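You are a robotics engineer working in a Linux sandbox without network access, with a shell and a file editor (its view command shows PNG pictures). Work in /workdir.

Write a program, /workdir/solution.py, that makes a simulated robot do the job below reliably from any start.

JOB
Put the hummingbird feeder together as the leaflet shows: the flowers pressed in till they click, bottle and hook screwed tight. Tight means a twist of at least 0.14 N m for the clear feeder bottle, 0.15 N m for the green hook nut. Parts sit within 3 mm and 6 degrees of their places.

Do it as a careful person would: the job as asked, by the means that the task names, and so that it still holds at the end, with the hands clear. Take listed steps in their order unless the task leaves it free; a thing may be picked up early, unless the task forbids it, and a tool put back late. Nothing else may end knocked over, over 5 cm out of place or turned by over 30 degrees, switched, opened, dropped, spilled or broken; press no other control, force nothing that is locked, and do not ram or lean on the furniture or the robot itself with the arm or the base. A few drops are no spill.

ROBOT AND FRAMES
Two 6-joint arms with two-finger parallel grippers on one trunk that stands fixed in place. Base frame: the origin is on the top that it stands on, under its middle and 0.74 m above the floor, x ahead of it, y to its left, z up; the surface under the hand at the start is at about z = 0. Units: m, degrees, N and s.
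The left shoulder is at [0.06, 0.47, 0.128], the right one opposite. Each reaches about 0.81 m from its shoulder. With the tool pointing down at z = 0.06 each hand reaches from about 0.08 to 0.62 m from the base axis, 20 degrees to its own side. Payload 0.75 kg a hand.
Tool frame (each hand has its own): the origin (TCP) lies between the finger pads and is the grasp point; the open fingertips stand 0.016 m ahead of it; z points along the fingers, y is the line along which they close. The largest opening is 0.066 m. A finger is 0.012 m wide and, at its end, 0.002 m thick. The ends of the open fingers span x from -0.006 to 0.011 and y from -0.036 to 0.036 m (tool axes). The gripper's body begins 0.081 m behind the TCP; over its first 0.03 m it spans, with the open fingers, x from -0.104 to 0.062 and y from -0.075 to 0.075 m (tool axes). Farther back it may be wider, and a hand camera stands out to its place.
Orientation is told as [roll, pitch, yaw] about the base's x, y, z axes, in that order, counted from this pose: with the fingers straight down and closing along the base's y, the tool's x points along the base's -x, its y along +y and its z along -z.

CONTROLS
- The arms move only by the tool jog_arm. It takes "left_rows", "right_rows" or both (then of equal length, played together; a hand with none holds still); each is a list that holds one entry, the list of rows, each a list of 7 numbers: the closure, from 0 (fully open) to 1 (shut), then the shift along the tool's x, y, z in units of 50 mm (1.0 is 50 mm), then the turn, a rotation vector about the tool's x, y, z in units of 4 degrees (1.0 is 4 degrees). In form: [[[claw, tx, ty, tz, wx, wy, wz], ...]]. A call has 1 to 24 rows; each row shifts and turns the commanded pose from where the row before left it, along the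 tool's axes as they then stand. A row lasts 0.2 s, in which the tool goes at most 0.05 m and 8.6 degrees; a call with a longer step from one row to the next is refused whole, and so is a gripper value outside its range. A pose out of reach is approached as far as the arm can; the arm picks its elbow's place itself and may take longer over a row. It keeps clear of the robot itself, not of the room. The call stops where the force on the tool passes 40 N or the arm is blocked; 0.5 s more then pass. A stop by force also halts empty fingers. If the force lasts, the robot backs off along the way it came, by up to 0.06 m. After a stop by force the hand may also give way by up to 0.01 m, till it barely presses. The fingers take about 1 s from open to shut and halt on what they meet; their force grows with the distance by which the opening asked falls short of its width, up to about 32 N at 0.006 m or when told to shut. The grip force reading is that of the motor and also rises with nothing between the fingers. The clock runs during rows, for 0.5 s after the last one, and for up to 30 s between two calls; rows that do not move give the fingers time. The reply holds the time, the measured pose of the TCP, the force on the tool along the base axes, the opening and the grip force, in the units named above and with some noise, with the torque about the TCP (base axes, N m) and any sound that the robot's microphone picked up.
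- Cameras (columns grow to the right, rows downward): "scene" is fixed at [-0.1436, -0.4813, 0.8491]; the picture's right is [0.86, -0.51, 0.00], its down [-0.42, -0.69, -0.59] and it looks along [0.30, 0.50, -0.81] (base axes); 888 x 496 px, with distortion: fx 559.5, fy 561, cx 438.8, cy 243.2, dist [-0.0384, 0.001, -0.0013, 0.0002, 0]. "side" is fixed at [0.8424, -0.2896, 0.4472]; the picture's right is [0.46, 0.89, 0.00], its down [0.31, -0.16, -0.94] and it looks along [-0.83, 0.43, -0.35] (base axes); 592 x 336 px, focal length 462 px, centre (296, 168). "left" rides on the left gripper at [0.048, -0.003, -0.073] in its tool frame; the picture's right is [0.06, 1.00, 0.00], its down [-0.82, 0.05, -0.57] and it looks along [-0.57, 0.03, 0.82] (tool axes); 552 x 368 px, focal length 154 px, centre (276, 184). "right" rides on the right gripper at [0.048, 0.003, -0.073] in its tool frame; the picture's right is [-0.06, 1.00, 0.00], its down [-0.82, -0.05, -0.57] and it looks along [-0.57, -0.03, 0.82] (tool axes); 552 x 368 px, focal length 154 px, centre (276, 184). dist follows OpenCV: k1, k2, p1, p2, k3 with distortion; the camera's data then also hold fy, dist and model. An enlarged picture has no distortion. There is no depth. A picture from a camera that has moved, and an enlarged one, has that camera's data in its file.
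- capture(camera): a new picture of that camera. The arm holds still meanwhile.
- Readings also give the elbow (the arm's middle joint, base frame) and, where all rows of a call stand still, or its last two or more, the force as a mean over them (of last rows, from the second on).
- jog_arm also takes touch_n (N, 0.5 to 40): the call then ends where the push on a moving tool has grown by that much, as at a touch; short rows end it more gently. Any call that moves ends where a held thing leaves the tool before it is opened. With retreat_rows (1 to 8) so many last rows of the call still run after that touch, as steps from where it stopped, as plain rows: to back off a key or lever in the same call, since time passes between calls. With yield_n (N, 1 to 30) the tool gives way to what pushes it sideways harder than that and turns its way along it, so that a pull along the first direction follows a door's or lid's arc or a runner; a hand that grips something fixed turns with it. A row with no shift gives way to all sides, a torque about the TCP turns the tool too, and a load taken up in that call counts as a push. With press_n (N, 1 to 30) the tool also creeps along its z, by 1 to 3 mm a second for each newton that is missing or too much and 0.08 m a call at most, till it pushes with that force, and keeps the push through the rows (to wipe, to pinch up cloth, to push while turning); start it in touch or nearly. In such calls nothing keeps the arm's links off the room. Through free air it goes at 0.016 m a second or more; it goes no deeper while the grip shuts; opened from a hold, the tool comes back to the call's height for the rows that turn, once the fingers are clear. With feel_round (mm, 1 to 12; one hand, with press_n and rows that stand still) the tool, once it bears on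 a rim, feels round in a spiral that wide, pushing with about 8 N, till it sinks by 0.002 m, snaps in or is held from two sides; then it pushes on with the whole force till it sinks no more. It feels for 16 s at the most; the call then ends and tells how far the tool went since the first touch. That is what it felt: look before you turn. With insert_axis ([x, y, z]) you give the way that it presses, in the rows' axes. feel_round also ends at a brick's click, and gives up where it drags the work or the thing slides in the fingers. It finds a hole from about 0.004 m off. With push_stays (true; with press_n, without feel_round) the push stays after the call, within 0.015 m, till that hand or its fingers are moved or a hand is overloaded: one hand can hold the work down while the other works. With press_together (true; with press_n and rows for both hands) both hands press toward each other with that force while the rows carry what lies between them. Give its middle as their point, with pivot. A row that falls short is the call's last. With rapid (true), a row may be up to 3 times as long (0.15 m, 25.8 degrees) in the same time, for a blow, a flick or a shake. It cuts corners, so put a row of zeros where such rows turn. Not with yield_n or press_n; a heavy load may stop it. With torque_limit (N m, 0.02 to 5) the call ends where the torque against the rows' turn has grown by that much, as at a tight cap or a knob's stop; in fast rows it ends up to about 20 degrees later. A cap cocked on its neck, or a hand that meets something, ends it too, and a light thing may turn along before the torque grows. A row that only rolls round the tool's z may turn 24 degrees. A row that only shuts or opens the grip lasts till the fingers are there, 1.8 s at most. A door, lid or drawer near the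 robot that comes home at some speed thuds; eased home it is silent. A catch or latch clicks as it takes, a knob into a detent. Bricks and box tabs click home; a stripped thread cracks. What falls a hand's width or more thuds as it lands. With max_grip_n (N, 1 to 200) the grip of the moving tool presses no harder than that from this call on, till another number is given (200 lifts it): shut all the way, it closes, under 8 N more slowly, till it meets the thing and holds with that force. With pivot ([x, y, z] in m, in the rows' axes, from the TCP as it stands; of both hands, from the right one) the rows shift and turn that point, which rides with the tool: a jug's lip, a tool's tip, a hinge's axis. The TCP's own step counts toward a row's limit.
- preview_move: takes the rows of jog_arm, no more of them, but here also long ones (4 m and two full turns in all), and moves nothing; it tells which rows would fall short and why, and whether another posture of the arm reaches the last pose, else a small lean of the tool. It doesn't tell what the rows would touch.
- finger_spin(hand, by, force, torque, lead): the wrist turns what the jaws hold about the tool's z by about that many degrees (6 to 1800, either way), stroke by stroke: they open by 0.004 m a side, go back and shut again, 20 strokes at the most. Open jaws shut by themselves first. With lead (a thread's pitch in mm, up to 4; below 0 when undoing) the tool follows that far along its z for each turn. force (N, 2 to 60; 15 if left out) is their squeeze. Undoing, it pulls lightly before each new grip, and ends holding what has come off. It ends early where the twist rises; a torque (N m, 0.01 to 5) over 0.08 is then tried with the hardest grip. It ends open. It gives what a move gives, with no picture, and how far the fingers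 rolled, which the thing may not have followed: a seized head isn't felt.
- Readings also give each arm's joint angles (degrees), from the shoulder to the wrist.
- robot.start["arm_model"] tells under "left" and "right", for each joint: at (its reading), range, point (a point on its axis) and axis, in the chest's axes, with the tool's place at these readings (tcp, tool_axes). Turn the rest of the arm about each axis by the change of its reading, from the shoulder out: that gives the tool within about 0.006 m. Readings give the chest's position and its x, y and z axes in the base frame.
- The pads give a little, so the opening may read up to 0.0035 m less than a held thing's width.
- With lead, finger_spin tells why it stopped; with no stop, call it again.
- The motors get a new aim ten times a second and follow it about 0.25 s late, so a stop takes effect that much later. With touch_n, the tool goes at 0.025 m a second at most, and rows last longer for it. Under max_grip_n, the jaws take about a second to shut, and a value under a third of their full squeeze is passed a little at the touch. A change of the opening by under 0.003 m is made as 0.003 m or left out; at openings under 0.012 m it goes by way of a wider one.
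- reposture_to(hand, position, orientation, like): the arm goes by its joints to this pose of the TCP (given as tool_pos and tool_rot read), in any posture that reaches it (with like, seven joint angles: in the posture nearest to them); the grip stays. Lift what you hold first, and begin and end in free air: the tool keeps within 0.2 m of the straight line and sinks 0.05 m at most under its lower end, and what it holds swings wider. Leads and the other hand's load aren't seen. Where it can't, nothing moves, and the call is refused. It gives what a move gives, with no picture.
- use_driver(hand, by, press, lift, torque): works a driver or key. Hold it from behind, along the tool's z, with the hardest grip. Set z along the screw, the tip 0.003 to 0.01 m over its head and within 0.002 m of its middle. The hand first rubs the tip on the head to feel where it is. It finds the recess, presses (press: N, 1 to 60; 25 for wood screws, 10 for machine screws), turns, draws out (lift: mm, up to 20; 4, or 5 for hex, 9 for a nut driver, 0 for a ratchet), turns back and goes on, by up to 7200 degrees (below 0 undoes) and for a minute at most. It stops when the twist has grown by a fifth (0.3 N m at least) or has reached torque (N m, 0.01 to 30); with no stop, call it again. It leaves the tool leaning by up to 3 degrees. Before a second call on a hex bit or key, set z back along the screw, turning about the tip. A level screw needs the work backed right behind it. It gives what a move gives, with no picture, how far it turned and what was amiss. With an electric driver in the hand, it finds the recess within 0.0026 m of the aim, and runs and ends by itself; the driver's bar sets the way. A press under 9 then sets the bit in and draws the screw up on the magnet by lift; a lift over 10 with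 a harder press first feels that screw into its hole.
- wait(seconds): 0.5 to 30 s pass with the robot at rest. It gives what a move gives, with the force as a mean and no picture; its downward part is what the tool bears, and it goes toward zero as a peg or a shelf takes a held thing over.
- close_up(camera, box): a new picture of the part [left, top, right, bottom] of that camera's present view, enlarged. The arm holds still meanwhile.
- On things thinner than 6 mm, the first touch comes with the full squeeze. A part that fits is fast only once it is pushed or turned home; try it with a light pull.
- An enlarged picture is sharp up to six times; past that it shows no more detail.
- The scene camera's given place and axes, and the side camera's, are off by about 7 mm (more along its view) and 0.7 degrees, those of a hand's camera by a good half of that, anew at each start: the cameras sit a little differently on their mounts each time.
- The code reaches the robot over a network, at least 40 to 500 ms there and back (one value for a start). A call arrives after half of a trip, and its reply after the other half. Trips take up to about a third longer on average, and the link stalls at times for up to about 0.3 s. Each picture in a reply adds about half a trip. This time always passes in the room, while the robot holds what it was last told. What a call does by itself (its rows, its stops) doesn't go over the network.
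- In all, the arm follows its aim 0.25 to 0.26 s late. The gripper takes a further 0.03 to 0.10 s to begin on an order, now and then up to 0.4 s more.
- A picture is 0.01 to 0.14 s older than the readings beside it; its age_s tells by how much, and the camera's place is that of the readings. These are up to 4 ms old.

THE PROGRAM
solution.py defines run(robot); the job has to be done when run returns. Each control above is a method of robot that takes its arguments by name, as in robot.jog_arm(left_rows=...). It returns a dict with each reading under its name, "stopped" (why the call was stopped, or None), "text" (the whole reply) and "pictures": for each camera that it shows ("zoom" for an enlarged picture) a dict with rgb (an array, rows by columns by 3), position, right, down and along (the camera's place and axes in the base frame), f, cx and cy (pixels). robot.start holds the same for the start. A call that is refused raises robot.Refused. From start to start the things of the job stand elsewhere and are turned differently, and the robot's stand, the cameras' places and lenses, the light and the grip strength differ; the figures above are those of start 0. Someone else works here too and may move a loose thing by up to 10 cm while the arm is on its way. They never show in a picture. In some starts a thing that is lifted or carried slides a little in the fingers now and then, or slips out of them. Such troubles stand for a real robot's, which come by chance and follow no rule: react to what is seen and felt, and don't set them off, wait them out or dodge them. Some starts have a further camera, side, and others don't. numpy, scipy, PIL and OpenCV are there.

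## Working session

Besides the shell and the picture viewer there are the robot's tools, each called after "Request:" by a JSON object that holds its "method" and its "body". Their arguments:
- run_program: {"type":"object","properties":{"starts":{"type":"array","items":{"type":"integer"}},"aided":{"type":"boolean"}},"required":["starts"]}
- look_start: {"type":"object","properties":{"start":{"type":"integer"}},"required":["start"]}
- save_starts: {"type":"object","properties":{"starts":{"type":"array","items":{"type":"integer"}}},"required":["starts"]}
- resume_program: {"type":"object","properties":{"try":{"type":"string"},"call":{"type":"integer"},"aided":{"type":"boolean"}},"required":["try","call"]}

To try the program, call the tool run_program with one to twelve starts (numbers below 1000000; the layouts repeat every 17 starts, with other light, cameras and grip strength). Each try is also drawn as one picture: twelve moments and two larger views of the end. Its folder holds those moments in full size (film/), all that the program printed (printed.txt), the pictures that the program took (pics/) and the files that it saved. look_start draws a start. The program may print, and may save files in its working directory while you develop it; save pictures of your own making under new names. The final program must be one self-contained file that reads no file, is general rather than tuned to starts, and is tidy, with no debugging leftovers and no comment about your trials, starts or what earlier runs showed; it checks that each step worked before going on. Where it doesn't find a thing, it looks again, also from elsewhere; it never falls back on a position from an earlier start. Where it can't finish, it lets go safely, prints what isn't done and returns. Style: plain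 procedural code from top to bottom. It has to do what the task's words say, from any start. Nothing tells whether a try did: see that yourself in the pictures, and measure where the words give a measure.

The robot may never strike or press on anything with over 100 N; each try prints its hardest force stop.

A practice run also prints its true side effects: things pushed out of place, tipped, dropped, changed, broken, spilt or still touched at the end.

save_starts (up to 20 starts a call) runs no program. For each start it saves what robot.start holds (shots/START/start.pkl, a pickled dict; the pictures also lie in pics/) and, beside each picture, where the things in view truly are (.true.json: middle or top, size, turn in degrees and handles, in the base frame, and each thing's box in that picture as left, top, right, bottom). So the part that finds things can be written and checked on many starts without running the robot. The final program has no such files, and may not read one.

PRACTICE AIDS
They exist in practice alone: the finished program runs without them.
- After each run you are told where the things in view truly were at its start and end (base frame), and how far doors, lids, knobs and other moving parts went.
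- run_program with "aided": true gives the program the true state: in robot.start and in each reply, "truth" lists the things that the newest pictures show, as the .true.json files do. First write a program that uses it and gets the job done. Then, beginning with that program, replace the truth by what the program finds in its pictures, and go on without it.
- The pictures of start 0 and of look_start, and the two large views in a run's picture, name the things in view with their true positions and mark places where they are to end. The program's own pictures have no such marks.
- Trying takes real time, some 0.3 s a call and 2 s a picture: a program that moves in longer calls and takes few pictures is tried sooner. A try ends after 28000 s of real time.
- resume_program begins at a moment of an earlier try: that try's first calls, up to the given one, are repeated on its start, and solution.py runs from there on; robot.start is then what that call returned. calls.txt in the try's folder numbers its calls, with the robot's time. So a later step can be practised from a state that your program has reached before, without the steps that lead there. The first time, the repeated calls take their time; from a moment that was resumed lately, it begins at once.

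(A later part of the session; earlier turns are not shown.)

```bash
cd /workdir && wc -l src/* tools/*
```

```text
    87 src/00_head.py
   107 src/10_models.py
   253 src/20_vision.py
   265 src/30_motion.py
   102 src/40_eye.py
   199 src/50_plan.py
   167 src/60_find.py
   285 src/65_handle.py
   328 src/70_steps.py
    18 tools/an1.py
    20 tools/an2.py
     3 tools/build.sh
    59 tools/calib.py
   116 tools/debug.py
    23 tools/dev.py
    32 tools/dims.py
    88 tools/dry.py
     5 tools/dryall.sh
     6 tools/dump.py
     4 tools/ed.py
    43 tools/fingers.py
    33 tools/handeye.py
    32 tools/kin.py
     3 tools/lg.sh
    64 tools/models0.py
     3 tools/mounts.pkl
     3 tools/resume.sh
    15 tools/sheet.py
    12 tools/show.py
     3 tools/steps.sh
    37 tools/x1.py
  2415 total
```

```bash
cd /workdir && cat src/00_head.py src/30_motion.py
```

```text
import cv2
import numpy as np
from scipy.spatial.transform import Rotation

MM = 0.001
UP = np.array([0.0, 0.0, 1.0])
DOWNWARD = np.diag([-1.0, 1.0, -1.0])
HANDS = ("left", "right")


# ---------------------------------------------------------------- geometry

def turn(vector):
    """Rotation matrix of a rotation vector in radians."""
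    return Rotation.from_rotvec(vector).as_matrix()


def turn_of(matrix):
    return Rotation.from_matrix(matrix).as_rotvec()


def spin(degrees):
    return turn(UP * np.radians(degrees))


def unit(v):
    return v / np.maximum(np.linalg.norm(v, axis=-1, keepdims=True), 1e-12)


def size(v):
    return float(np.linalg.norm(v))


def swing(a, b):
    """Shortest rotation that takes direction a to direction b."""
    axis = np.cross(a, b)
    return turn(unit(axis) * np.arctan2(size(axis), float(np.dot(a, b))))


def angle_between(a, b):
    return float(np.degrees(np.arctan2(size(np.cross(a, b)), np.dot(a, b))))


def heading(v):
    return float(np.degrees(np.arctan2(v[1], v[0])))


def bearing(degrees):
    return spin(degrees)[:, 0]


def wrap(degrees, period=360.0):
    return (degrees + period / 2) % period - period / 2


def pose(position=(0.0, 0.0, 0.0), rotation=None):
    t = np.eye(4)
    t[:3, 3] = position
    if rotation is not None:
        t[:3, :3] = rotation
    return t


def inverse(t):
    return pose(-t[:3, :3].T @ t[:3, 3], t[:3, :3].T)


def place(t, points):
    return np.asarray(points, float) @ t[:3, :3].T + t[:3, 3]


def shifted(t, by):
    return pose(t[:3, 3] + by, t[:3, :3])


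def difference(a, b):
    """The shift and turn that take pose a to pose b."""
    return np.r_[b[:3, 3] - a[:3, 3], turn_of(b[:3, :3] @ a[:3, :3].T)]


def yaw_of(t):
    return heading((swing(t[:3, 2], UP) @ t[:3, :3])[:, 0])


def upright(t):
    return pose(t[:3, 3], spin(yaw_of(t)))


# ---------------------------------------------------------------- arms

JOINTS = [0, 1, 3, 4, 5, 6]
SHOULDER, ELBOW, ROLL = 1, 2, 5
STIFFNESS = np.array([90.0, 370.0, 260.0, 30.0, 30.0, 6.5])
FRICTION_LAG = np.radians([0.12, 0.82, 0.28, 0.14, 0.16, 0.1])
STEP_SCATTER = np.radians([0.1, 0.14, 0.18, 0.08, 0.08, 0.08])
FULL_OPENING = 0.066
TIP = 0.016


class Trouble(Exception):
    """A step did not work."""


def new_arm(robot, hand):
    start = robot.start
    model = start["arm_model"][hand]
    chest = pose(start["chest position"], Rotation.from_matrix(np.array(start["chest axes"]).T).as_matrix())
    arm = {"robot": robot, "hand": hand, "grip": 0.0, "play": np.zeros(6), "held": None, "heard": "",
           "zero": np.radians(np.array(model["at"])[JOINTS]),
           "limits": np.radians(np.array(model["range"])[JOINTS]),
           "axes": unit(np.array(model["axis"])[JOINTS]) @ chest[:3, :3].T,
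           "points": place(chest, np.array(model["point"])[JOINTS]),
           "tool": chest @ pose(model["tcp"], Rotation.from_matrix(np.array(model["tool_axes"]).T).as_matrix()),
           "offsets": np.zeros(6), "doubt": np.diag(np.radians([0.7, 1.0, 1.2, 2.0, 2.0, 1.5]) ** 2)}
    arm["length"] = size(arm["points"][2] - arm["points"][1]) + size(arm["points"][4] - arm["points"][2])
    take_readings(arm, start)
    arm["given_mount"] = inverse(arm["read"]) @ camera_of(start["pictures"][hand])
    arm.update(mount=arm["given_mount"], levelled_at=arm["joints"], balance=balance_of(start["pictures"][hand]),
               wide=view_of(start["pictures"][hand], np.eye(4)))
    return arm


def chain(arm, joints):
    """The tool's pose and Jacobian at these joint angles."""
    t, axes, points = np.eye(4), [], []
    turns = Rotation.from_rotvec(arm["axes"] * (joints - arm["zero"])[:, None]).as_matrix()
    for axis, point, rotation in zip(arm["axes"], arm["points"], turns):
        axes.append(t[:3, :3] @ axis)
        points.append(place(t, point))
        t = t @ pose(point - rotation @ point, rotation)
    t = t @ arm["tool"]
    return t, np.vstack([np.cross(axes, t[:3, 3] - np.array(points)).T, np.array(axes).T])


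def joints_for(arm, goal, joints):
    for _ in range(30):
        t, jacobian = chain(arm, joints)
        step = np.linalg.solve(jacobian.T @ jacobian + 1e-7 * np.eye(6), jacobian.T @ difference(t, goal))
        joints = joints + step * min(1.0, 0.4 / max(np.abs(step).max(), 1e-9))
        if np.abs(step).max() < 1e-5:
            break
    return joints


def take_readings(arm, reply):
    hand = arm["hand"]
    rotation = Rotation.from_euler("xyz", reply[hand + "_tool_rot"], degrees=True).as_matrix() @ DOWNWARD
    arm["read"] = pose(reply[hand + "_tool_pos"], rotation)
    arm["joints"] = joints_for(arm, arm["read"], np.radians(np.array(reply[hand + "_joint angles"])[JOINTS]))
    arm["force"] = np.array(reply.get(hand + "_mean force", reply[hand + "_ft_force"]))
    arm["moment"] = np.array(reply[hand + "_moment"])
    arm["width"] = reply[hand + "_width"]


def true_pose(arm, joints=None):
    """Where the tool is, with the joints' offsets as far as they are known."""
    return chain(arm, (arm["joints"] if joints is None else joints) + arm["offsets"])[0]


def note_joints(arm, joints):
    """The joints have crept or been pushed to these angles while the motors' aim stayed."""
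    most = np.maximum(np.abs(arm["play"]), FRICTION_LAG)
    arm.update(play=np.clip(arm["play"] + arm["joints"] - joints, -most, most), joints=joints)


def rows_through(poses, grip):
    rows = []
    for a, b in zip(poses, poses[1:]):
        shift, rotation = (inverse(a) @ b)[:3, 3], turn_of((inverse(a) @ b)[:3, :3])
        count = int(max(size(shift) / 0.048, np.degrees(size(rotation)) / 8.4)) + 1
        for k in range(count):
            step = turn(-rotation * k / count) @ shift / count
            rows.append([float(x) for x in np.r_[grip, step / 0.05, np.degrees(rotation) / count / 4]])
    return rows


def jog(arm, rows, **options):
    """Play the rows. Returns the last reply."""
    for k in range(0, len(rows), 24):
        reply = arm["robot"].jog_arm(**{arm["hand"] + "_rows": [rows[k:k + 24]]}, **options)
        take_readings(arm, reply)
        arm["heard"] += reply["text"]
        if reply["stopped"]:
            break
    return reply


def still(arm, count=1):
    return [[float(arm["grip"]), 0.0, 0.0, 0.0, 0.0, 0.0, 0.0]] * count


def drive(arm, aims, rest=2, **options):
    """Lead the motors' aim through these joint angles, and note by how much the joints then trail it."""
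    rows = rows_through([chain(arm, a)[0] for a in [arm["joints"] + arm["play"], *aims]], arm["grip"])
    reply = jog(arm, rows + still(arm, rest), **options)
    arm["play"] = (aims[-1] - arm["joints"]) * (not reply["stopped"])
    return reply


def follow(arm, path, **options):
    """Drive the joints along a path, each led by as much as its friction makes it lag."""
    before, lead, aims = arm["joints"], arm["play"], []
    for previous, joints in zip([before] + path, path):
        wanted = np.where(np.abs(joints - previous) > 1e-4, np.sign(joints - previous) * FRICTION_LAG, lead)
        if not aims and len(path) > 1 and np.abs(wanted - lead).max() > 5e-3:
            aims.append(previous + wanted)
        lead = wanted
        aims.append(joints + lead)
    reply = drive(arm, aims, **options)
    asked, went = path[-1] - before, arm["joints"] - before
    slid = (np.abs(asked) > 1e-4) & (went * np.sign(asked) > np.radians(0.12)) | (np.abs(went[:ROLL]).max() > 0.05)
    most = np.maximum(np.abs(lead), FRICTION_LAG)
    arm["play"] = np.clip(np.where(slid & (not reply["stopped"]), lead, arm["play"]), -most, most)
    if reply["stopped"]:
        raise Trouble(f"the {arm['hand']} arm was stopped on its way")


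def shift_aim(arm, change):
    """Change the motors' aim gently by these angles."""
    first = arm["joints"] + arm["play"]
    count = int(np.degrees(max(np.abs(change[:3]).max() / 0.3, np.abs(change).max() / 1.5))) + 1
    return drive(arm, [first + change * (k + 1) / count for k in range(count)])


def sink(arm, depth):
    """Feel downward by the shoulder alone, which keeps the hand from straying sideways. Returns how far it went."""
    before, jacobian = chain(arm, arm["joints"] + arm["offsets"])
    step = -depth / jacobian[2, SHOULDER]
    shift_aim(arm, (step + np.sign(step) * FRICTION_LAG - arm["play"]) * np.eye(6)[SHOULDER])
    most = np.where(np.arange(6) == SHOULDER, np.inf, FRICTION_LAG)
    arm["play"] = np.clip(arm["play"], -most, most)
    return before[2, 3] - true_pose(arm)[2, 3]


def strayed(arm, stance):
    """By what angles the joints are off from holding the tool straight over or under its stance."""
    here = true_pose(arm)
    wanted = pose(np.r_[stance[:2, 3], here[2, 3]], swing(here[:3, 2], stance[:3, 2]) @ here[:3, :3])
    off = arm["joints"] + arm["offsets"] - joints_for(arm, wanted, arm["joints"] + arm["offsets"])
    return off * (np.arange(6) != ROLL)


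def bear_down(arm, stance, force, tries=4):
    """Press straight down with that force on what the hand holds, and keep the soft joints from bending aside."""
    for _ in range(tries):
        lacking = min(force - arm["force"][2], 10.0)
        if abs(lacking) < 2.5:
            break
        levers = chain(arm, arm["joints"] + arm["offsets"])[1][2]
        change = -lacking * levers / STIFFNESS - 0.7 * strayed(arm, stance)
        down = -np.sign(levers[SHOULDER])
        change[SHOULDER] += down * max(0.0, 0.7 * FRICTION_LAG[SHOULDER] - down * arm["play"][SHOULDER])
        shift_aim(arm, change)


def ease_off(arm, stance):
    """Take the load off, so that the hand stays in its place when it opens."""
    shift_aim(arm, -arm["play"] - strayed(arm, stance))


def roll_sense(arm):
    """The sign of the wrist's roll that turns the tool clockwise, seen from above."""
    return -np.sign(chain(arm, arm["joints"])[1][5, ROLL])


def roll_room(arm):
    """By how many degrees the wrist can still roll clockwise."""
    return np.degrees(arm["limits"][ROLL, 1] - roll_sense(arm) * arm["joints"][ROLL]) - 5


def roll(arm, degrees, pace, **options):
    """Roll the wrist clockwise, by pace degrees a row at the most."""
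    count = int(np.ceil(abs(degrees) / pace))
    before, turned = arm["joints"], np.radians(degrees) * roll_sense(arm) * np.eye(6)[ROLL]
    reply = jog(arm, [still(arm)[0][:6] + [degrees / count / 4]] * count + still(arm, 2), **options)
    arm["play"] = (arm["play"] + before + turned - arm["joints"]) * (not reply["stopped"])
    return reply


def twist(arm):
    """The clockwise torque on what the hand holds, from its reading and from how far the wrist trails its aim."""
    return 0.7 * arm["moment"][2] + 0.3 * STIFFNESS[ROLL] * arm["play"][ROLL] * roll_sense(arm)


def straight_path(arm, goal, step, joints=None):
    """Joint angles along the straight way to a true pose; the wrist rolls the way that its range allows."""
    joints = arm["joints"] if joints is None else joints
    here = true_pose(arm, joints)
    lean = turn_of(swing(here[:3, 2], goal[:3, 2]))
    roll = heading((goal[:3, :3].T @ turn(lean) @ here[:3, :3])[0])
    best = None
    for angle in sorted((roll, roll - 360, roll + 360), key=abs)[:2]:
        count = int(max(1, np.ceil(size(goal[:3, 3] - here[:3, 3]) / step),
                        np.ceil(np.hypot(angle, np.degrees(size(lean))) / 6.8)))
        path, at = [], joints + arm["offsets"]
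        for t in np.arange(1, count + 1) / count:
            at = joints_for(arm, pose(here[:3, 3] + t * (goal[:3, 3] - here[:3, 3]),
                                      turn(lean * t) @ here[:3, :3] @ spin(angle * t)), at)
            path.append(at - arm["offsets"])
        excess = max(0.0, abs(path[-1][5]) - arm["limits"][5, 1] + 0.03)
        if best is None or excess < best[0]:
            best = (excess, path)
        if excess == 0:
            break
    return best[1]


def move(arm, goal, step=0.03, **options):
    follow(arm, straight_path(arm, goal, step), **options)


def trim(arm, goal, point=(0.0, 0.0, TIP), flat=0.6 * MM, tall=1.2 * MM, tilt=1.0, tries=4):
    """Bring a point of the tool to its goal with as few and as fine joints as will do."""
    for attempt in range(tries + 1):
        here, jacobian = chain(arm, arm["joints"] + arm["offsets"])
        lever = here[:3, :3] @ np.array(point)
        error = difference(here, goal)
        error[:3] = place(goal, point) - place(here, point)
        done = size(error[:2]) < flat and abs(error[2]) < tall and np.degrees(size(error[3:])) < tilt * 1.3
        if done or attempt == tries:
            return done
        jacobian[:3] += np.cross(jacobian[3:].T, lever).T
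        weights = 1 / np.array([flat, flat, tall] + [np.radians(tilt)] * 3)
        slopes, error = jacobian * weights[:, None], error * weights
        best = None
        for pattern in range(1, 64):
            used = np.array([pattern >> k & 1 for k in range(6)], bool)
            step = np.zeros(6)
            step[used] = np.linalg.lstsq(slopes[:, used], error, rcond=None)[0]
            cost = size(slopes @ step - error) ** 2 + 0.5 * ((slopes * STEP_SCATTER)[:, used] ** 2).sum()
            if best is None or cost < best[0]:
                best = (cost, step)
        count = int(np.ceil(max(np.abs(best[1]).max() / 0.03, 1)))
        follow(arm, [arm["joints"] + best[1] * (k + 1) / count for k in range(count)])


def set_opening(arm, width):
    arm["grip"] = float(np.clip(1 - width / FULL_OPENING, 0, 1))
    before = arm["joints"]
    jog(arm, still(arm))
    now, arm["joints"] = arm["joints"], before
    note_joints(arm, now)


def touch_down(arm, depth):
    """Feel downward by about that far, or till the hand or its load rests on something. Returns how far it went."""
    gone = 0.0
    for _ in range(3 + int(depth / (4 * MM))):
        if arm["force"][2] > 4.0 or gone > depth - MM:
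            break
        gone += sink(arm, np.clip(depth - gone, 3 * MM, 5 * MM))
    return gone
```

```bash
cd /workdir && cat src/10_models.py src/20_vision.py src/40_eye.py
```

```text
# ---------------------------------------------------------------- the parts' shapes, in millimetres
#
# An edge is a point, its tangent, the signed radius of the tube that it outlines, and its kind.
# A solid is an upright tube: x, y, foot, top, outer and inner radius.
# A mark is a circle on which a colour is expected (weight over 0) or not expected: colour, radius, height, weight.

STEP, RED_LINE = 0, 1


def rim(radius, z, count, x=0.0, y=0.0, tube=0.0, arc=(0.0, 360.0), kind=STEP):
    angles = np.radians(np.linspace(*arc, count, endpoint=False) + 1.0)
    return [[x + radius * np.cos(a), y + radius * np.sin(a), z, -np.sin(a), np.cos(a), 0.0, side, kind]
            for a in angles for side in {tube, -tube}]


def rod(a, b, radius, count):
    a, b = np.array(a, float), np.array(b, float)
    return [[*(a + (b - a) * (k + 0.5) / count), *unit(b - a), side, STEP]
            for k in range(count) for side in {radius, -radius}]


def shape_of(name, edges, solids, marks, **facts):
    return {"name": name, "edges": np.array(edges, float) * [MM, MM, MM, 1, 1, 1, MM, 1],
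            "solids": np.array(solids, float) * MM, "marks": marks, "colour": marks[0][0], **facts}


def dish_shape():
    edges = (rim(58, 0, 100) + rim(58, 6, 100) + rim(54, 23, 100) + rim(51, 26, 100) + rim(18, 40, 50)
             + rim(14.65, 40, 50) + rim(18, 26, 40) + rod((0, 0, 6), (0, 0, 23), 54, 6) + rod((0, 0, 26), (0, 0, 40), 18, 5))
    solids = [(0, 0, 0, 6, 58, -1), (0, 0, 0, 23, 54, -1), (0, 0, 0, 26, 51, -1), (0, 0, 0, 40, 18, 14.65)]
    for x, y, _ in SOCKETS / MM:
        edges += rim(7.5, 35, 24, x, y) + rim(4.7, 35, 20, x, y) + rim(7.5, 26, 20, x, y) + rod((x, y, 26), (x, y, 35), 7.5, 3)
        solids.append((x, y, 0, 35, 7.5, 4.7))
    marks = [("red", 26, 26, 0.4), ("red", 47, 22, 0.6), ("red", 74, 12, -0.7), ("pale", 74, 12, -0.5)]
    return shape_of("dish", edges, solids, marks, period=90, yaw_step=3, rest=0.0, level=(0.3, 0.7 * MM))


def ring_shape():
    edges = rim(58.6, 14, 100) + rim(55.7, 14, 100) + rim(58.6, 0, 100) + rim(55.7, 0, 100) + rim(79, 3.1, 100, tube=3.0)
    for k in range(4):
        edges += rod(bearing(90 * k) * 61 + UP * 3, bearing(90 * k) * 74 + UP * 3, 2.6, 9)
    solids = [(0, 0, 0, 14, 58.6, 55.7), (0, 0, 1.0, 5.2, 81.3, 76.7)]
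    marks = [("green", 57, 10, 0.6), ("green", 79, 4, 0.6), ("green", 38, 0, -0.6), ("green", 95, 0, -0.6)]
    return shape_of("ring", edges, solids, marks, period=90, yaw_step=1.8, rest=0.0, level=(0.4, 1.0 * MM))


def flower_shape():
    edges = rim(4.0, 18.4, 24) + rim(1.85, 18.4, 12) + rim(4.5, 17.2, 24)
    solids = [(0, 0, 8, 18.4, 4.0, 1.85), (0, 0, 8, 17.2, 8.5, -1)]
    for angle in range(0, 360, 72):
        x, y, _ = bearing(angle) * 8.25
        arc = (angle - 90, angle + 90)
        edges += rim(5.77, 16.5, 18, x, y, arc=arc) + rim(5.77, 8.5, 18, x, y, arc=arc) + rod((x, y, 8), (x, y, 15), 5.77, 4)
        solids.append((x, y, 8.5, 16.5, 5.77, -1))
    marks = [("yellow", 9, 14, 1.0), ("yellow", 23, 11, -0.8), ("pale", 23, 11, -0.4)]
    return shape_of("flower", edges, solids, marks, period=72, yaw_step=6, rest=0.010, level=(None, 2.0 * MM))


def bottle_shape():
    edges = (rim(26, 124.2, 80) + rim(22, 130.2, 60) + rim(26, 33.6, 50) + rim(3.0, 160, 20)
             + rod((0, 0, 35), (0, 0, 122), 26, 25) + rod((0, 0, 142), (0, 0, 158), 3.92, 10))
    for z in (54.9, 84.0, 113.4):
        edges += rim(26.15, z, 90, kind=RED_LINE)
    solids = [(0, 0, 33.6, 124.2, 26, -1), (0, 0, 22, 130.2, 22, -1), (0, 0, 0, 30, 14, -1), (0, 0, 0, 160, 3.92, -1)]
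    marks = [("pale", 15, 60, 0.3), ("pale", 15, 95, 0.3), ("pale", 15, 128, 0.4), ("pale", 46, 100, -0.8)]
    return shape_of("bottle", edges, solids, marks, period=0, rest=0.006, level=(0.8, 2.0 * MM))


def roof_shape():
    edges = (rim(61, 0, 150) + rim(26, 20, 40) + rim(11, 33.7, 40) + rim(11, 20, 40) + rim(4.3, 33.7, 24)
             + rod((0, 0, 20), (0, 0, 33.7), 11, 5))
    solids = [(0, 0, 0, 33.7, 11, 4.3)] + [(0, 0, -0.5, 2.5 * k + 0.01, 61 - 4.375 * k, 4.3) for k in range(9)]
    marks = [("red", 26, 20, 0.4), ("red", 52, 5, 0.6), ("red", 73, 2, -0.7), ("pale", 73, 2, -0.5)]
    return shape_of("roof", edges, solids, marks, period=0, rest=0.0, level=(0.5, 1.2 * MM))


def nut_shape():
    edges = rim(12.5, 0, 50) + rim(12.5, 15, 50) + rim(8, 19, 30) + rod((0, 0, 0), (0, 0, 15), 12.5, 8)
    solids = [(0, 0, 0, 15, 12.5, -1), (0, 0, 0, 19, 8, -1)]
    for a in np.radians(np.linspace(-10, 200, 24)):
        edges += [[10.8 * np.cos(a), 0, 38 + 10.8 * np.sin(a), -np.sin(a), 0, np.cos(a), side, STEP] for side in (2.3, -2.3)]
    for a in np.radians(np.linspace(-15, 250, 30)):
        solids.append((10.8 * np.cos(a), 0, 36.5 + 10.8 * np.sin(a), 39.5 + 10.8 * np.sin(a), 1.7, -1))
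    marks = [("green", 4, 14, 0.4), ("green", 9, 9, 0.6), ("green", 30, 6, -1.0), ("pale", 30, 6, -0.6)]
    return shape_of("nut", edges, solids, marks, period=180, yaw_step=7.5, rest=0.0, level=(None, 2.0 * MM))


def joined(base, part, seat):
    """The shape of a base with a part upright on it. The ring sits loosely: it hides edges, and leads the search."""
    edges, solids, facts = part["edges"].copy(), part["solids"].copy(), {}
    if part is RING:
        edges, solids = edges[:0], solids + np.array([0, 0, -5, 1, 1.7, -1.1]) * MM
        facts = {"guide": (RING, seat), "marks": [(c, r, z + seat[2, 3] / MM, w) for c, r, z, w in RING["marks"]]}
    if part is FLOWER:
        facts = {"period": 360}
    if part is ROOF:
        facts = {"guide": (ROOF, seat), "period": 0, "level": ROOF["level"]}
    edges[:, :3], edges[:, 3:6] = place(seat, edges[:, :3]), edges[:, 3:6] @ seat[:3, :3].T
    solids[:, :3], solids[:, 3] = place(seat, solids[:, :3]), solids[:, 3] + seat[2, 3]
    return {**base, **facts, "edges": np.vstack([base["edges"], edges]), "solids": np.vstack([base["solids"], solids])}


SOCKETS = np.array([bearing(45 + 90 * k) * 39 + UP * 35 for k in range(4)]) * MM
DISH, RING, FLOWER, BOTTLE, ROOF, NUT = (dish_shape(), ring_shape(), flower_shape(), bottle_shape(), roof_shape(),
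                                         nut_shape())
SHAPES = {shape["name"]: shape for shape in (DISH, RING, FLOWER, BOTTLE, ROOF, NUT)}

# ---------------------------------------------------------------- pictures

def camera_of(picture):
    axes = np.array([picture["right"], picture["down"], picture["along"]], float).T
    return pose(picture["position"], Rotation.from_matrix(axes).as_matrix())


def view_of(picture, camera, balance=1.0):
    """A picture with its camera's pose (x right, y down, z along)."""
    rgb = cv2.GaussianBlur(picture["rgb"].astype(np.float32), (0, 0), 0.8)
    return {"camera": camera, "rgb": np.float32(rgb * balance), "root": np.sqrt(rgb + 10), "colours": {},
            "focal": np.array([picture["f"], picture.get("fy", picture["f"])]),
            "centre": np.array([picture["cx"], picture["cy"]]) - 0.5, "hidden": np.zeros(rgb.shape[:2], np.float32),
            "k1": float(picture["dist"][0]) if picture.get("dist") is not None else 0.0}


def balance_of(picture):
    """Gains that take away the camera's colour cast, judged by the teal table top."""
    rgb = picture["rgb"].reshape(-1, 3).astype(float) + 1
    table = rgb[(rgb[:, 1:].min(1) > 1.15 * rgb[:, 0]) & (rgb[:, 2] > 0.8 * rgb[:, 1]) & (rgb[:, 1] > 40)]
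    if len(table) < 0.03 * len(rgb):
        return np.ones(3)
    gains = np.array([0.63, 1.0, 1.11]) / np.median(table / table[:, 1:2], axis=0)
    return np.clip(gains ** [0.6, 1.0, 1.0], 0.75, 1.3)


def project(view, points):
    """Pixels and depths of points."""
    p = place(inverse(view["camera"]), points)
    xy = p[..., :2] / np.maximum(p[..., 2:], 1e-3)
    xy = xy * (1 + view["k1"] * np.minimum((xy ** 2).sum(-1, keepdims=True), 2.0))
    return xy * view["focal"] + view["centre"], p[..., 2]


def ray(view, pixel):
    xy = (np.asarray(pixel, float) - view["centre"]) / view["focal"]
    xy = xy / (1 + view["k1"] * (xy ** 2).sum(-1, keepdims=True))
    return unit(np.concatenate([xy, np.ones(xy.shape[:-1] + (1,))], -1) @ view["camera"][:3, :3].T)


def at_height(view, pixel, z):
    eye, d = view["camera"][:3, 3], ray(view, pixel)
    return eye + d * ((z - eye[2]) / np.minimum(d[..., 2:], -1e-3))


def sample(image, pixels):
    flat = pixels.reshape(-1, 2).astype(np.float32)
    padded = np.concatenate([flat, np.zeros((-len(flat) % 512, 2), np.float32)]).reshape(-1, 512, 2)
    values = cv2.remap(image, padded, None, cv2.INTER_LINEAR, borderMode=cv2.BORDER_REPLICATE)
    return values.reshape((-1,) + image.shape[2:])[:len(flat)].reshape(pixels.shape[:-1] + image.shape[2:])


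def inside(view, pixels, margin=2):
    h, w = view["rgb"].shape[:2]
    return (pixels >= margin).all(-1) & (pixels[..., 0] < w - 1 - margin) & (pixels[..., 1] < h - 1 - margin)


def ramp(x, low, high):
    return np.clip((x - low) / (high - low), 0, 1)


def colour(view, name):
    """How much each pixel looks like that colour, from 0 to 1."""
    if name not in view["colours"]:
        r, g, b = np.moveaxis(view["rgb"], -1, 0)
        total = r + g + b + 20
        if name == "red":
            m = ramp((r - g) / total, 0.02, 0.14) * ramp((r - 2 * g + b) / np.maximum(r - g, 5), 0.35, 0.65)
        elif name == "green":
            m = ramp((g - b) / total, 0.0, 0.06) * ramp((g - r) / total, 0.03, 0.10)
        elif name == "yellow":
            m = ramp((g - b) / total, 0.135, 0.2) * ramp((r - g) / total, -0.07, -0.03)
        elif name == "orange":
            m = ramp((r - g) / total, 0.14, 0.20) * ramp((g - b) / total, 0.02, 0.07)
        elif name == "wood":
            m = ramp((r - b) / total, 0.08, 0.16) * ramp((g - b) / total, 0.03, 0.07)
        elif name == "table":
            m = ramp((b - r) / total, 0.04, 0.09) * ramp((g - r) / total, 0.03, 0.07) * ramp((g - b) / total, 0.06, 0.0)
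        elif name == "pale":
            low, high = np.minimum(np.minimum(r, g), b), np.maximum(np.maximum(r, g), b)
            m = ramp(low / (high + 5), 0.66, 0.80) * ramp(low, 55, 85)
        else:
            low, high = np.minimum(np.minimum(r, g), b), np.maximum(np.maximum(r, g), b)
            m = ramp(high, 75, 55) * ramp(high - low, 24, 14)
        view["colours"][name] = m.astype(np.float32)
    return view["colours"][name]


# ---------------------------------------------------------------- fitting a shape to a picture

def blocked(shape, eye, ends, shrink):
    """Which straight lines from the eye to the ends (in the shape's frame) pass through its solids."""
    x, y, z0, z1, outer, inner = shape["solids"].T
    d = ends - eye
    dz = np.where(np.abs(d[:, 2:]) < 1e-9, 1e-9, d[:, 2:])
    ta, tb = (z0 + shrink - eye[2]) / dz, (z1 - shrink - eye[2]) / dz
    t0, t1 = np.maximum(np.minimum(ta, tb), 0), np.minimum(np.maximum(ta, tb), 1)
    ox, oy, dx, dy = eye[0] - x, eye[1] - y, d[:, :1], d[:, 1:2]
    nearest = np.clip(-(ox * dx + oy * dy) / np.maximum(dx * dx + dy * dy, 1e-12), t0, np.maximum(t0, t1))
    least, first, last = [np.hypot(ox + dx * t, oy + dy * t) for t in (nearest, t0, t1)]
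    return ((t1 > t0) & (least < outer - shrink) & (np.maximum(first, last) > inner + shrink)).any(1)


def outline(shape, where, view, others=()):
    """The edges that this view shows, in the shape's frame, and on which side of each the background lies."""
    eye = place(inverse(where), view["camera"][:3, 3])
    middle, along, offset, kind = np.split(shape["edges"], [3, 6, 7], axis=1)
    across = unit(np.cross(along, middle - eye))
    points = middle + offset * across
    sight = unit(points - eye)
    seen = ~blocked(shape, eye, points - sight * 0.6 * MM, 0.3 * MM)
    seen &= np.linalg.norm(np.cross(along, sight), axis=1) > 0.25
    pixels, depth = project(view, place(where, points))
    seen &= inside(view, pixels, 3) & (depth > 0.01) & (sample(view["hidden"], pixels) < 0.5)
    for other, other_where in others:
        into = inverse(other_where) @ where
        seen &= ~blocked(other, place(into, eye), place(into, points - sight * 2 * MM), -0.7 * MM)
    points, along, across, sight, kind = [a[seen] for a in (points, along, across, sight, kind[:, 0])]
    solid = [blocked(shape, eye, points + sight * 0.3 + across * side * MM * (1 + 0.3 / size(eye)), 0.0) for side in (1, -1)]
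    return {"points": points, "along": along, "across": across, "kind": kind,
            "side": (solid[1].astype(float) - solid[0]) * (kind == STEP)}


def edge_lines(view, where, edges):
    """Each edge's pixel, its normal in the picture and the pixels to a metre along that normal."""
    pixels, ahead, beside = [project(view, place(where, edges["points"] + step * 1e-4))[0]
                             for step in (0.0, edges["along"], edges["across"])]
    normal = unit(ahead - pixels)[:, ::-1] * [-1, 1]
    scale = ((beside - pixels) * normal).sum(1) / 1e-4
    return pixels, normal * np.sign(scale)[:, None], np.abs(scale)


def nearest_edges(view, edges, pixels, normal, reach, tint=None):
    """How many pixels along its normal each edge seems to lie, and how clear it is there."""
    half = int(np.clip(np.ceil(reach.max()), 4, 40))
    steps = np.arange(-half - 1, half + 2)[None, :] * np.maximum(reach / half, 0.7)[:, None]
    line = pixels[:, None] + normal[:, None] * steps[..., None]
    beside = (normal[:, ::-1] * [-1, 1])[:, None] * 1.5
    profile = sum(sample(colour(view, tint) if tint else view["root"], line + beside * k) for k in (-1, 0, 1)) / 3
    if tint:
        strength = np.maximum((profile[:, :-2] - profile[:, 2:]) * edges["side"][:, None], 0) * 4
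    else:
        redness = profile[:, 1:-1, 0] - profile[:, 1:-1, 1]
        strength = np.where(edges["kind"][:, None] == RED_LINE, (redness - redness.min(1, keepdims=True)) * 0.7,
                            np.linalg.norm(profile[:, :-2] - profile[:, 2:], axis=-1) * 1.6)
    valid = inside(view, line[:, 2:-2]) & (sample(view["hidden"], line[:, 2:-2]) < 0.5)
    mid, before, after = strength[:, 1:-1], strength[:, :-2], strength[:, 2:]
    peak = (mid >= before) & (mid > after) & valid & (mid > 0.3)
    shift = 0.5 * (before - after) / np.minimum(before - 2 * mid + after, -1e-6)
    spots = steps[:, 2:-2] + np.clip(shift, -0.5, 0.5) * (steps[:, 1:2] - steps[:, :1])
    merit = peak * np.minimum(mid, 2.0) * np.exp(-2.0 * (spots / np.maximum(reach, 2.5)[:, None]) ** 2)
    best = (np.arange(len(pixels)), merit.argmax(1))
    return spots[best], np.minimum(mid[best], 1.0) * peak[best]


def nudge(where, step):
    return pose(where[:3, 3] + step[:3], turn(step[3:]) @ where[:3, :3])


def pull_onto_edges(view, where, edges, reach, prior, slack, tint=None):
    """Move a pose till the edges lie on the picture's. Returns it and the share of edges that match.

    slack tells how far the pose may be from the prior: metres along and degrees about the axes of the view's frame.
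    """
    stiff = 1 / np.r_[slack[:3], np.radians(slack[3:])] ** 2
    for _ in range(4):
        pixels, normal, scale = edge_lines(view, where, edges)
        gap, clear = nearest_edges(view, edges, pixels, normal, reach * scale, tint)
        slopes = np.stack([((project(view, place(nudge(where, e * 1e-5), edges["points"]))[0] - pixels) * normal).sum(1)
                           for e in np.eye(6)], 1) / 1e-5
        spread = np.maximum(0.35 * reach * scale, 0.7)
        step = np.zeros(6)
        for width in (2.5, 1.5, 1.0):
            weight = 0.1 * clear / (1 + ((gap - slopes @ step) / (spread * width)) ** 2) ** 2 / spread ** 2
            step = np.linalg.solve(slopes.T @ (slopes * weight[:, None]) + np.diag(stiff),
                                   slopes.T @ (gap * weight) + stiff * difference(where, prior))
        where = nudge(where, step)
    return where, float(np.mean((clear > 0.4) & (np.abs(gap - slopes @ step) < np.maximum(0.3 * MM * scale, 0.9))))


def fit(shape, where, view, reaches, slack, others=(), prior=None, by_colour=False):
    """Fit a shape to the picture, searching less and less far; by_colour uses only the outline of its colour."""
    prior, share = where if prior is None else prior, 0.0
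    for reach in reaches:
        edges = outline(shape, where, view, others)
        if by_colour:
            edges = {key: value[edges["side"] != 0] for key, value in edges.items()}
        if len(edges["points"]) < 20:
            return where, 0.0
        where, share = pull_onto_edges(view, where, edges, reach * MM, prior, slack, shape["colour"] if by_colour else None)
    return where, share


def edge_support(shape, where, view, others=()):
    """Mean clearness of the picture's edges right on the shape's edges."""
    edges = outline(shape, where, view, others)
    if len(edges["points"]) < 20:
        return 0.0
    pixels, normal, scale = edge_lines(view, where, edges)
    gap, clear = nearest_edges(view, edges, pixels, normal, 1.5 * MM * scale)
    return float(np.mean(clear * np.exp(-(gap / np.maximum(0.9 * MM * scale, 1.0)) ** 2)))


def best_turned(shape, where, view, others, span):
    """The pose turned about the part's axis to where its edges suit the picture best."""
    count = int(min(span, shape["period"] / 2) / shape["yaw_step"])
    turned = [where @ pose(rotation=spin(k * shape["yaw_step"])) for k in sorted(range(-count, count + 1), key=abs)]
    return max(turned, key=lambda t: edge_support(shape, t, view, others))


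def fit_near(shape, where, view, slack, others=()):
    """Fit a shape whose pose is known to a few millimetres and degrees."""
    rough = fit(shape, where, view, (5, 2.5), slack, others)[0]
    if shape["period"]:
        rough = best_turned(shape, rough, view, others, 3 * shape["yaw_step"])
    return fit(shape, rough, view, (2, 1.2, 1), slack, others, pose(where[:3, 3], swing(rough[:3, 2], where[:3, 2]) @ rough[:3, :3]))


def fit_afresh(shape, where, view, slack, others=()):
    """Fit a shape whose place is known to a centimetre and whose yaw is not known."""
    guide, seat = shape.get("guide", (shape, np.eye(4)))
    rough = fit(guide, where @ seat, view, (10, 5), slack, others, by_colour=True)[0] @ inverse(seat)
    if shape is FLOWER or shape is NUT:
        turned = [fit(shape, rough @ pose(rotation=spin(a)), view, (3,), slack, others, by_colour=True)[0]
                  for a in np.arange(0, shape["period"], 2 * shape["yaw_step"])]
        rough = max(turned, key=lambda t: edge_support(shape, t, view, others))
    elif shape["period"]:
        rough = best_turned(shape, fit(shape, rough, view, (3, 1.5), slack, others)[0], view, others, 180)
    return fit(shape, rough, view, (3, 1.5, 1), slack, others, pose(where[:3, 3], swing(rough[:3, 2], where[:3, 2]) @ rough[:3, :3]))


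def likely_places(shape, view, middle, reach, z, count=3):
    """The places on the level z round a middle where the picture's colours best suit the shape, with their scores."""
    pitch = 3 * MM if reach < 0.2 else 4 * MM
    steps = np.arange(-reach, reach + pitch / 2, pitch)
    grid = np.stack(np.broadcast_arrays(middle[0] + steps[:, None], middle[1] + steps[None, :], z), -1)
    score = np.zeros(grid.shape[:2], np.float32)
    for tint, radius, height, weight in shape["marks"]:
        pixels, depth = project(view, grid + UP * height * MM)
        shown = inside(view, pixels) & (depth > 0.02) & (sample(view["hidden"], pixels) < 0.5)
        circle = np.zeros((2 * int(radius * MM / pitch) + 5,) * 2, np.float32)
        distance = np.hypot(*(np.indices(circle.shape) - len(circle) // 2)) * pitch
        circle[:] = np.maximum(1 - np.abs(distance - radius * MM) / pitch, 0)
        found, counted = [cv2.filter2D(np.float32(a), -1, circle / circle.sum(), borderType=cv2.BORDER_CONSTANT)
                          for a in (sample(colour(view, tint), pixels) * shown, shown)]
        score += weight * found / np.maximum(counted, 0.6)
    places = []
    for _ in range(count):
        at = np.unravel_index(score.argmax(), score.shape)
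        places.append((float(score[at]), grid[at]))
        score[np.linalg.norm(grid - grid[at], axis=-1) < max(0.035, shape["solids"][:, 4].max())] = -1
    return places

# ---------------------------------------------------------------- seeing with a hand's camera

HELD_SLACK = (3 * MM, 3 * MM, 3 * MM, 4.0, 4.0, 8.0)


def finger_corners(width, side):
    """Corners of a finger's pointed end and of its broad root, in the tool's frame."""
    end = np.array([(-1.7, 0, 16), (8.5, 0, 16), (8.5, 1.4, 16), (17, 21.6, -29), (-17.5, 4, -29), (-17.5, 22, -29)])
    root = np.array([(17, 20, -28), (17, 55, -33), (17, 55, -55), (-17.5, 3, -29), (-17.5, 1, -68), (-40, 60, -50)])
    return [(corners * MM + [0, width / 2, 0]) * [1, side, 1] for corners in (end, root)]


def look(arm, around=None):
    """A new view from the hand's camera, enlarged round these points if any are given."""
    hand = arm["hand"]
    if around is None:
        picture = arm["robot"].capture(camera=hand)["pictures"][hand]
    else:
        pixels = project(arm["wide"], place(inverse(true_pose(arm) @ arm["mount"]), around))[0]
        picture = arm["robot"].close_up(camera=hand, box=box_round(arm["wide"], pixels))["pictures"]["zoom"]
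    note_joints(arm, joints_for(arm, camera_of(picture) @ inverse(arm["given_mount"]), arm["joints"]))
    view = view_of(picture, arm["mount"], arm["balance"])
    for corners in finger_corners(arm["width"], 1) + finger_corners(arm["width"], -1):
        cv2.fillConvexPoly(view["hidden"], cv2.convexHull(np.int32(np.clip(project(view, corners)[0], -5e3, 5e3))), 1.0)
    view["hidden"] = cv2.dilate(view["hidden"], np.ones((3, 3)), iterations=int(1 + view["focal"][0] / 200))
    view["camera"] = true_pose(arm) @ arm["mount"]
    return view


def box_round(wide, pixels):
    """A box of the picture's own proportions that holds these pixels, as far as the picture does."""
    whole = np.array(wide["rgb"].shape[1::-1], float)
    low, high = np.clip(pixels.min(0), 0, whole), np.clip(pixels.max(0), 0, whole)
    half = whole / 2 * np.clip(((high - low) / whole).max(), 1 / 6, 0.95)
    middle = np.clip((low + high) / 2, half, whole - half)
    return [int(round(x)) for x in np.r_[middle - half, middle + half]]


def extent(shape, where, margin=6 * MM):
    """Points that enclose a part."""
    points = shape["edges"][::3, :3]
    return place(where, points + unit(points - points.mean(0)) * margin)


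def finger_edges(width):
    rows = []
    for side in (1, -1):
        for a, b in (((-1.67, 0, 16), (8.44, 0, 16)), ((-1.67, 0, 16), (-12.2, 2.7, -14)),
                     ((8.44, 1.33, 16), (13.2, 12.6, -9))):
            a, b = [(np.array(p) * MM + [0, width / 2, 0]) * [1, side, 1] for p in (a, b)]
            rows += [np.r_[a + (b - a) * t, unit(b - a), np.array([0.003, side * (width / 2 + 0.005), 0.0])]
                     for t in np.linspace(0.12, 0.88, 14)]
    return np.split(np.array(rows), 3, axis=1)


def find_mount(arm):
    """Find where the camera sits on the hand from where it sees the open fingertips."""
    points, along, core = finger_edges(arm["width"])
    view = look(arm, place(true_pose(arm), np.vstack([points + 0.008, points - 0.008])))
    view.update(camera=arm["given_mount"], hidden=view["hidden"] * 0)
    across = unit(np.cross(along, points - view["camera"][:3, 3]))
    across *= np.sign(((points - core) * across).sum(1, keepdims=True))
    steps = np.arange(-12, 12.1, 1.5) * MM
    shifts = np.stack(np.meshgrid(steps, steps, steps), -1).reshape(-1, 1, 3)
    light = view["root"].mean(-1)
    outer, inner = [sample(light, project(view, points + shifts + across * side * 1.3 * MM)[0]) for side in (1, -1)]
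    where = pose(shifts[np.clip(outer - inner, -1, 2).mean(1).argmax(), 0])
    edges = {"points": points, "along": along, "across": across, "kind": np.zeros(len(points))}
    for reach in (2.5, 1.5, 0.8):
        where, share = pull_onto_edges(view, where, edges, reach * MM, np.eye(4), (0.01, 0.01, 0.01, 0.15, 0.15, 0.3))
    if share > 0.6:
        arm["mount"] = inverse(where) @ arm["given_mount"]
    return share > 0.6


def level(arm, shape, where, height):
    """Learn the joints' offsets from a part that stands upright at a known height. Returns its corrected pose."""
    tool, jacobian = chain(arm, arm["joints"] + arm["offsets"])
    gone = np.abs(arm["joints"] - arm["levelled_at"])[:5].max()
    arm["doubt"] = arm["doubt"] + np.eye(6) * (np.radians(0.03) + 0.008 * gone) ** 2
    rise = jacobian[2] + np.cross(jacobian[3:].T, where[:3, 3] - tool[:3, 3])[:, 2]
    slopes = np.vstack([jacobian[3:5], rise])
    wrong = np.r_[turn_of(swing(where[:3, 2], UP))[:2], height - where[2, 3]]
    tilt_noise = np.radians(shape["level"][0] or 90.0)
    noise = np.diag([tilt_noise, tilt_noise, shape["level"][1]]) ** 2
    gain = arm["doubt"] @ slopes.T @ np.linalg.inv(slopes @ arm["doubt"] @ slopes.T + noise)
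    arm.update(offsets=arm["offsets"] + gain @ wrong, doubt=arm["doubt"] - gain @ slopes @ arm["doubt"],
               levelled_at=arm["joints"])
    return true_pose(arm) @ inverse(tool) @ where


def slack_for(arm, shape, sideways):
    """How far a standing part may seem to be from where it is expected, by how well the arm is known."""
    jacobian = chain(arm, arm["joints"] + arm["offsets"])[1]
    spread = np.sqrt(np.diag(jacobian @ arm["doubt"] @ jacobian.T))
    tilt = np.degrees(spread[3:5].max()) + (1.0 if shape["level"][0] else 0.3)
    return sideways, sideways, spread[2] + 3 * MM, tilt, tilt, 20.0


def held_parts(arm):
    return [(arm["held"][0], true_pose(arm) @ arm["held"][1])] if arm["held"] else []
```

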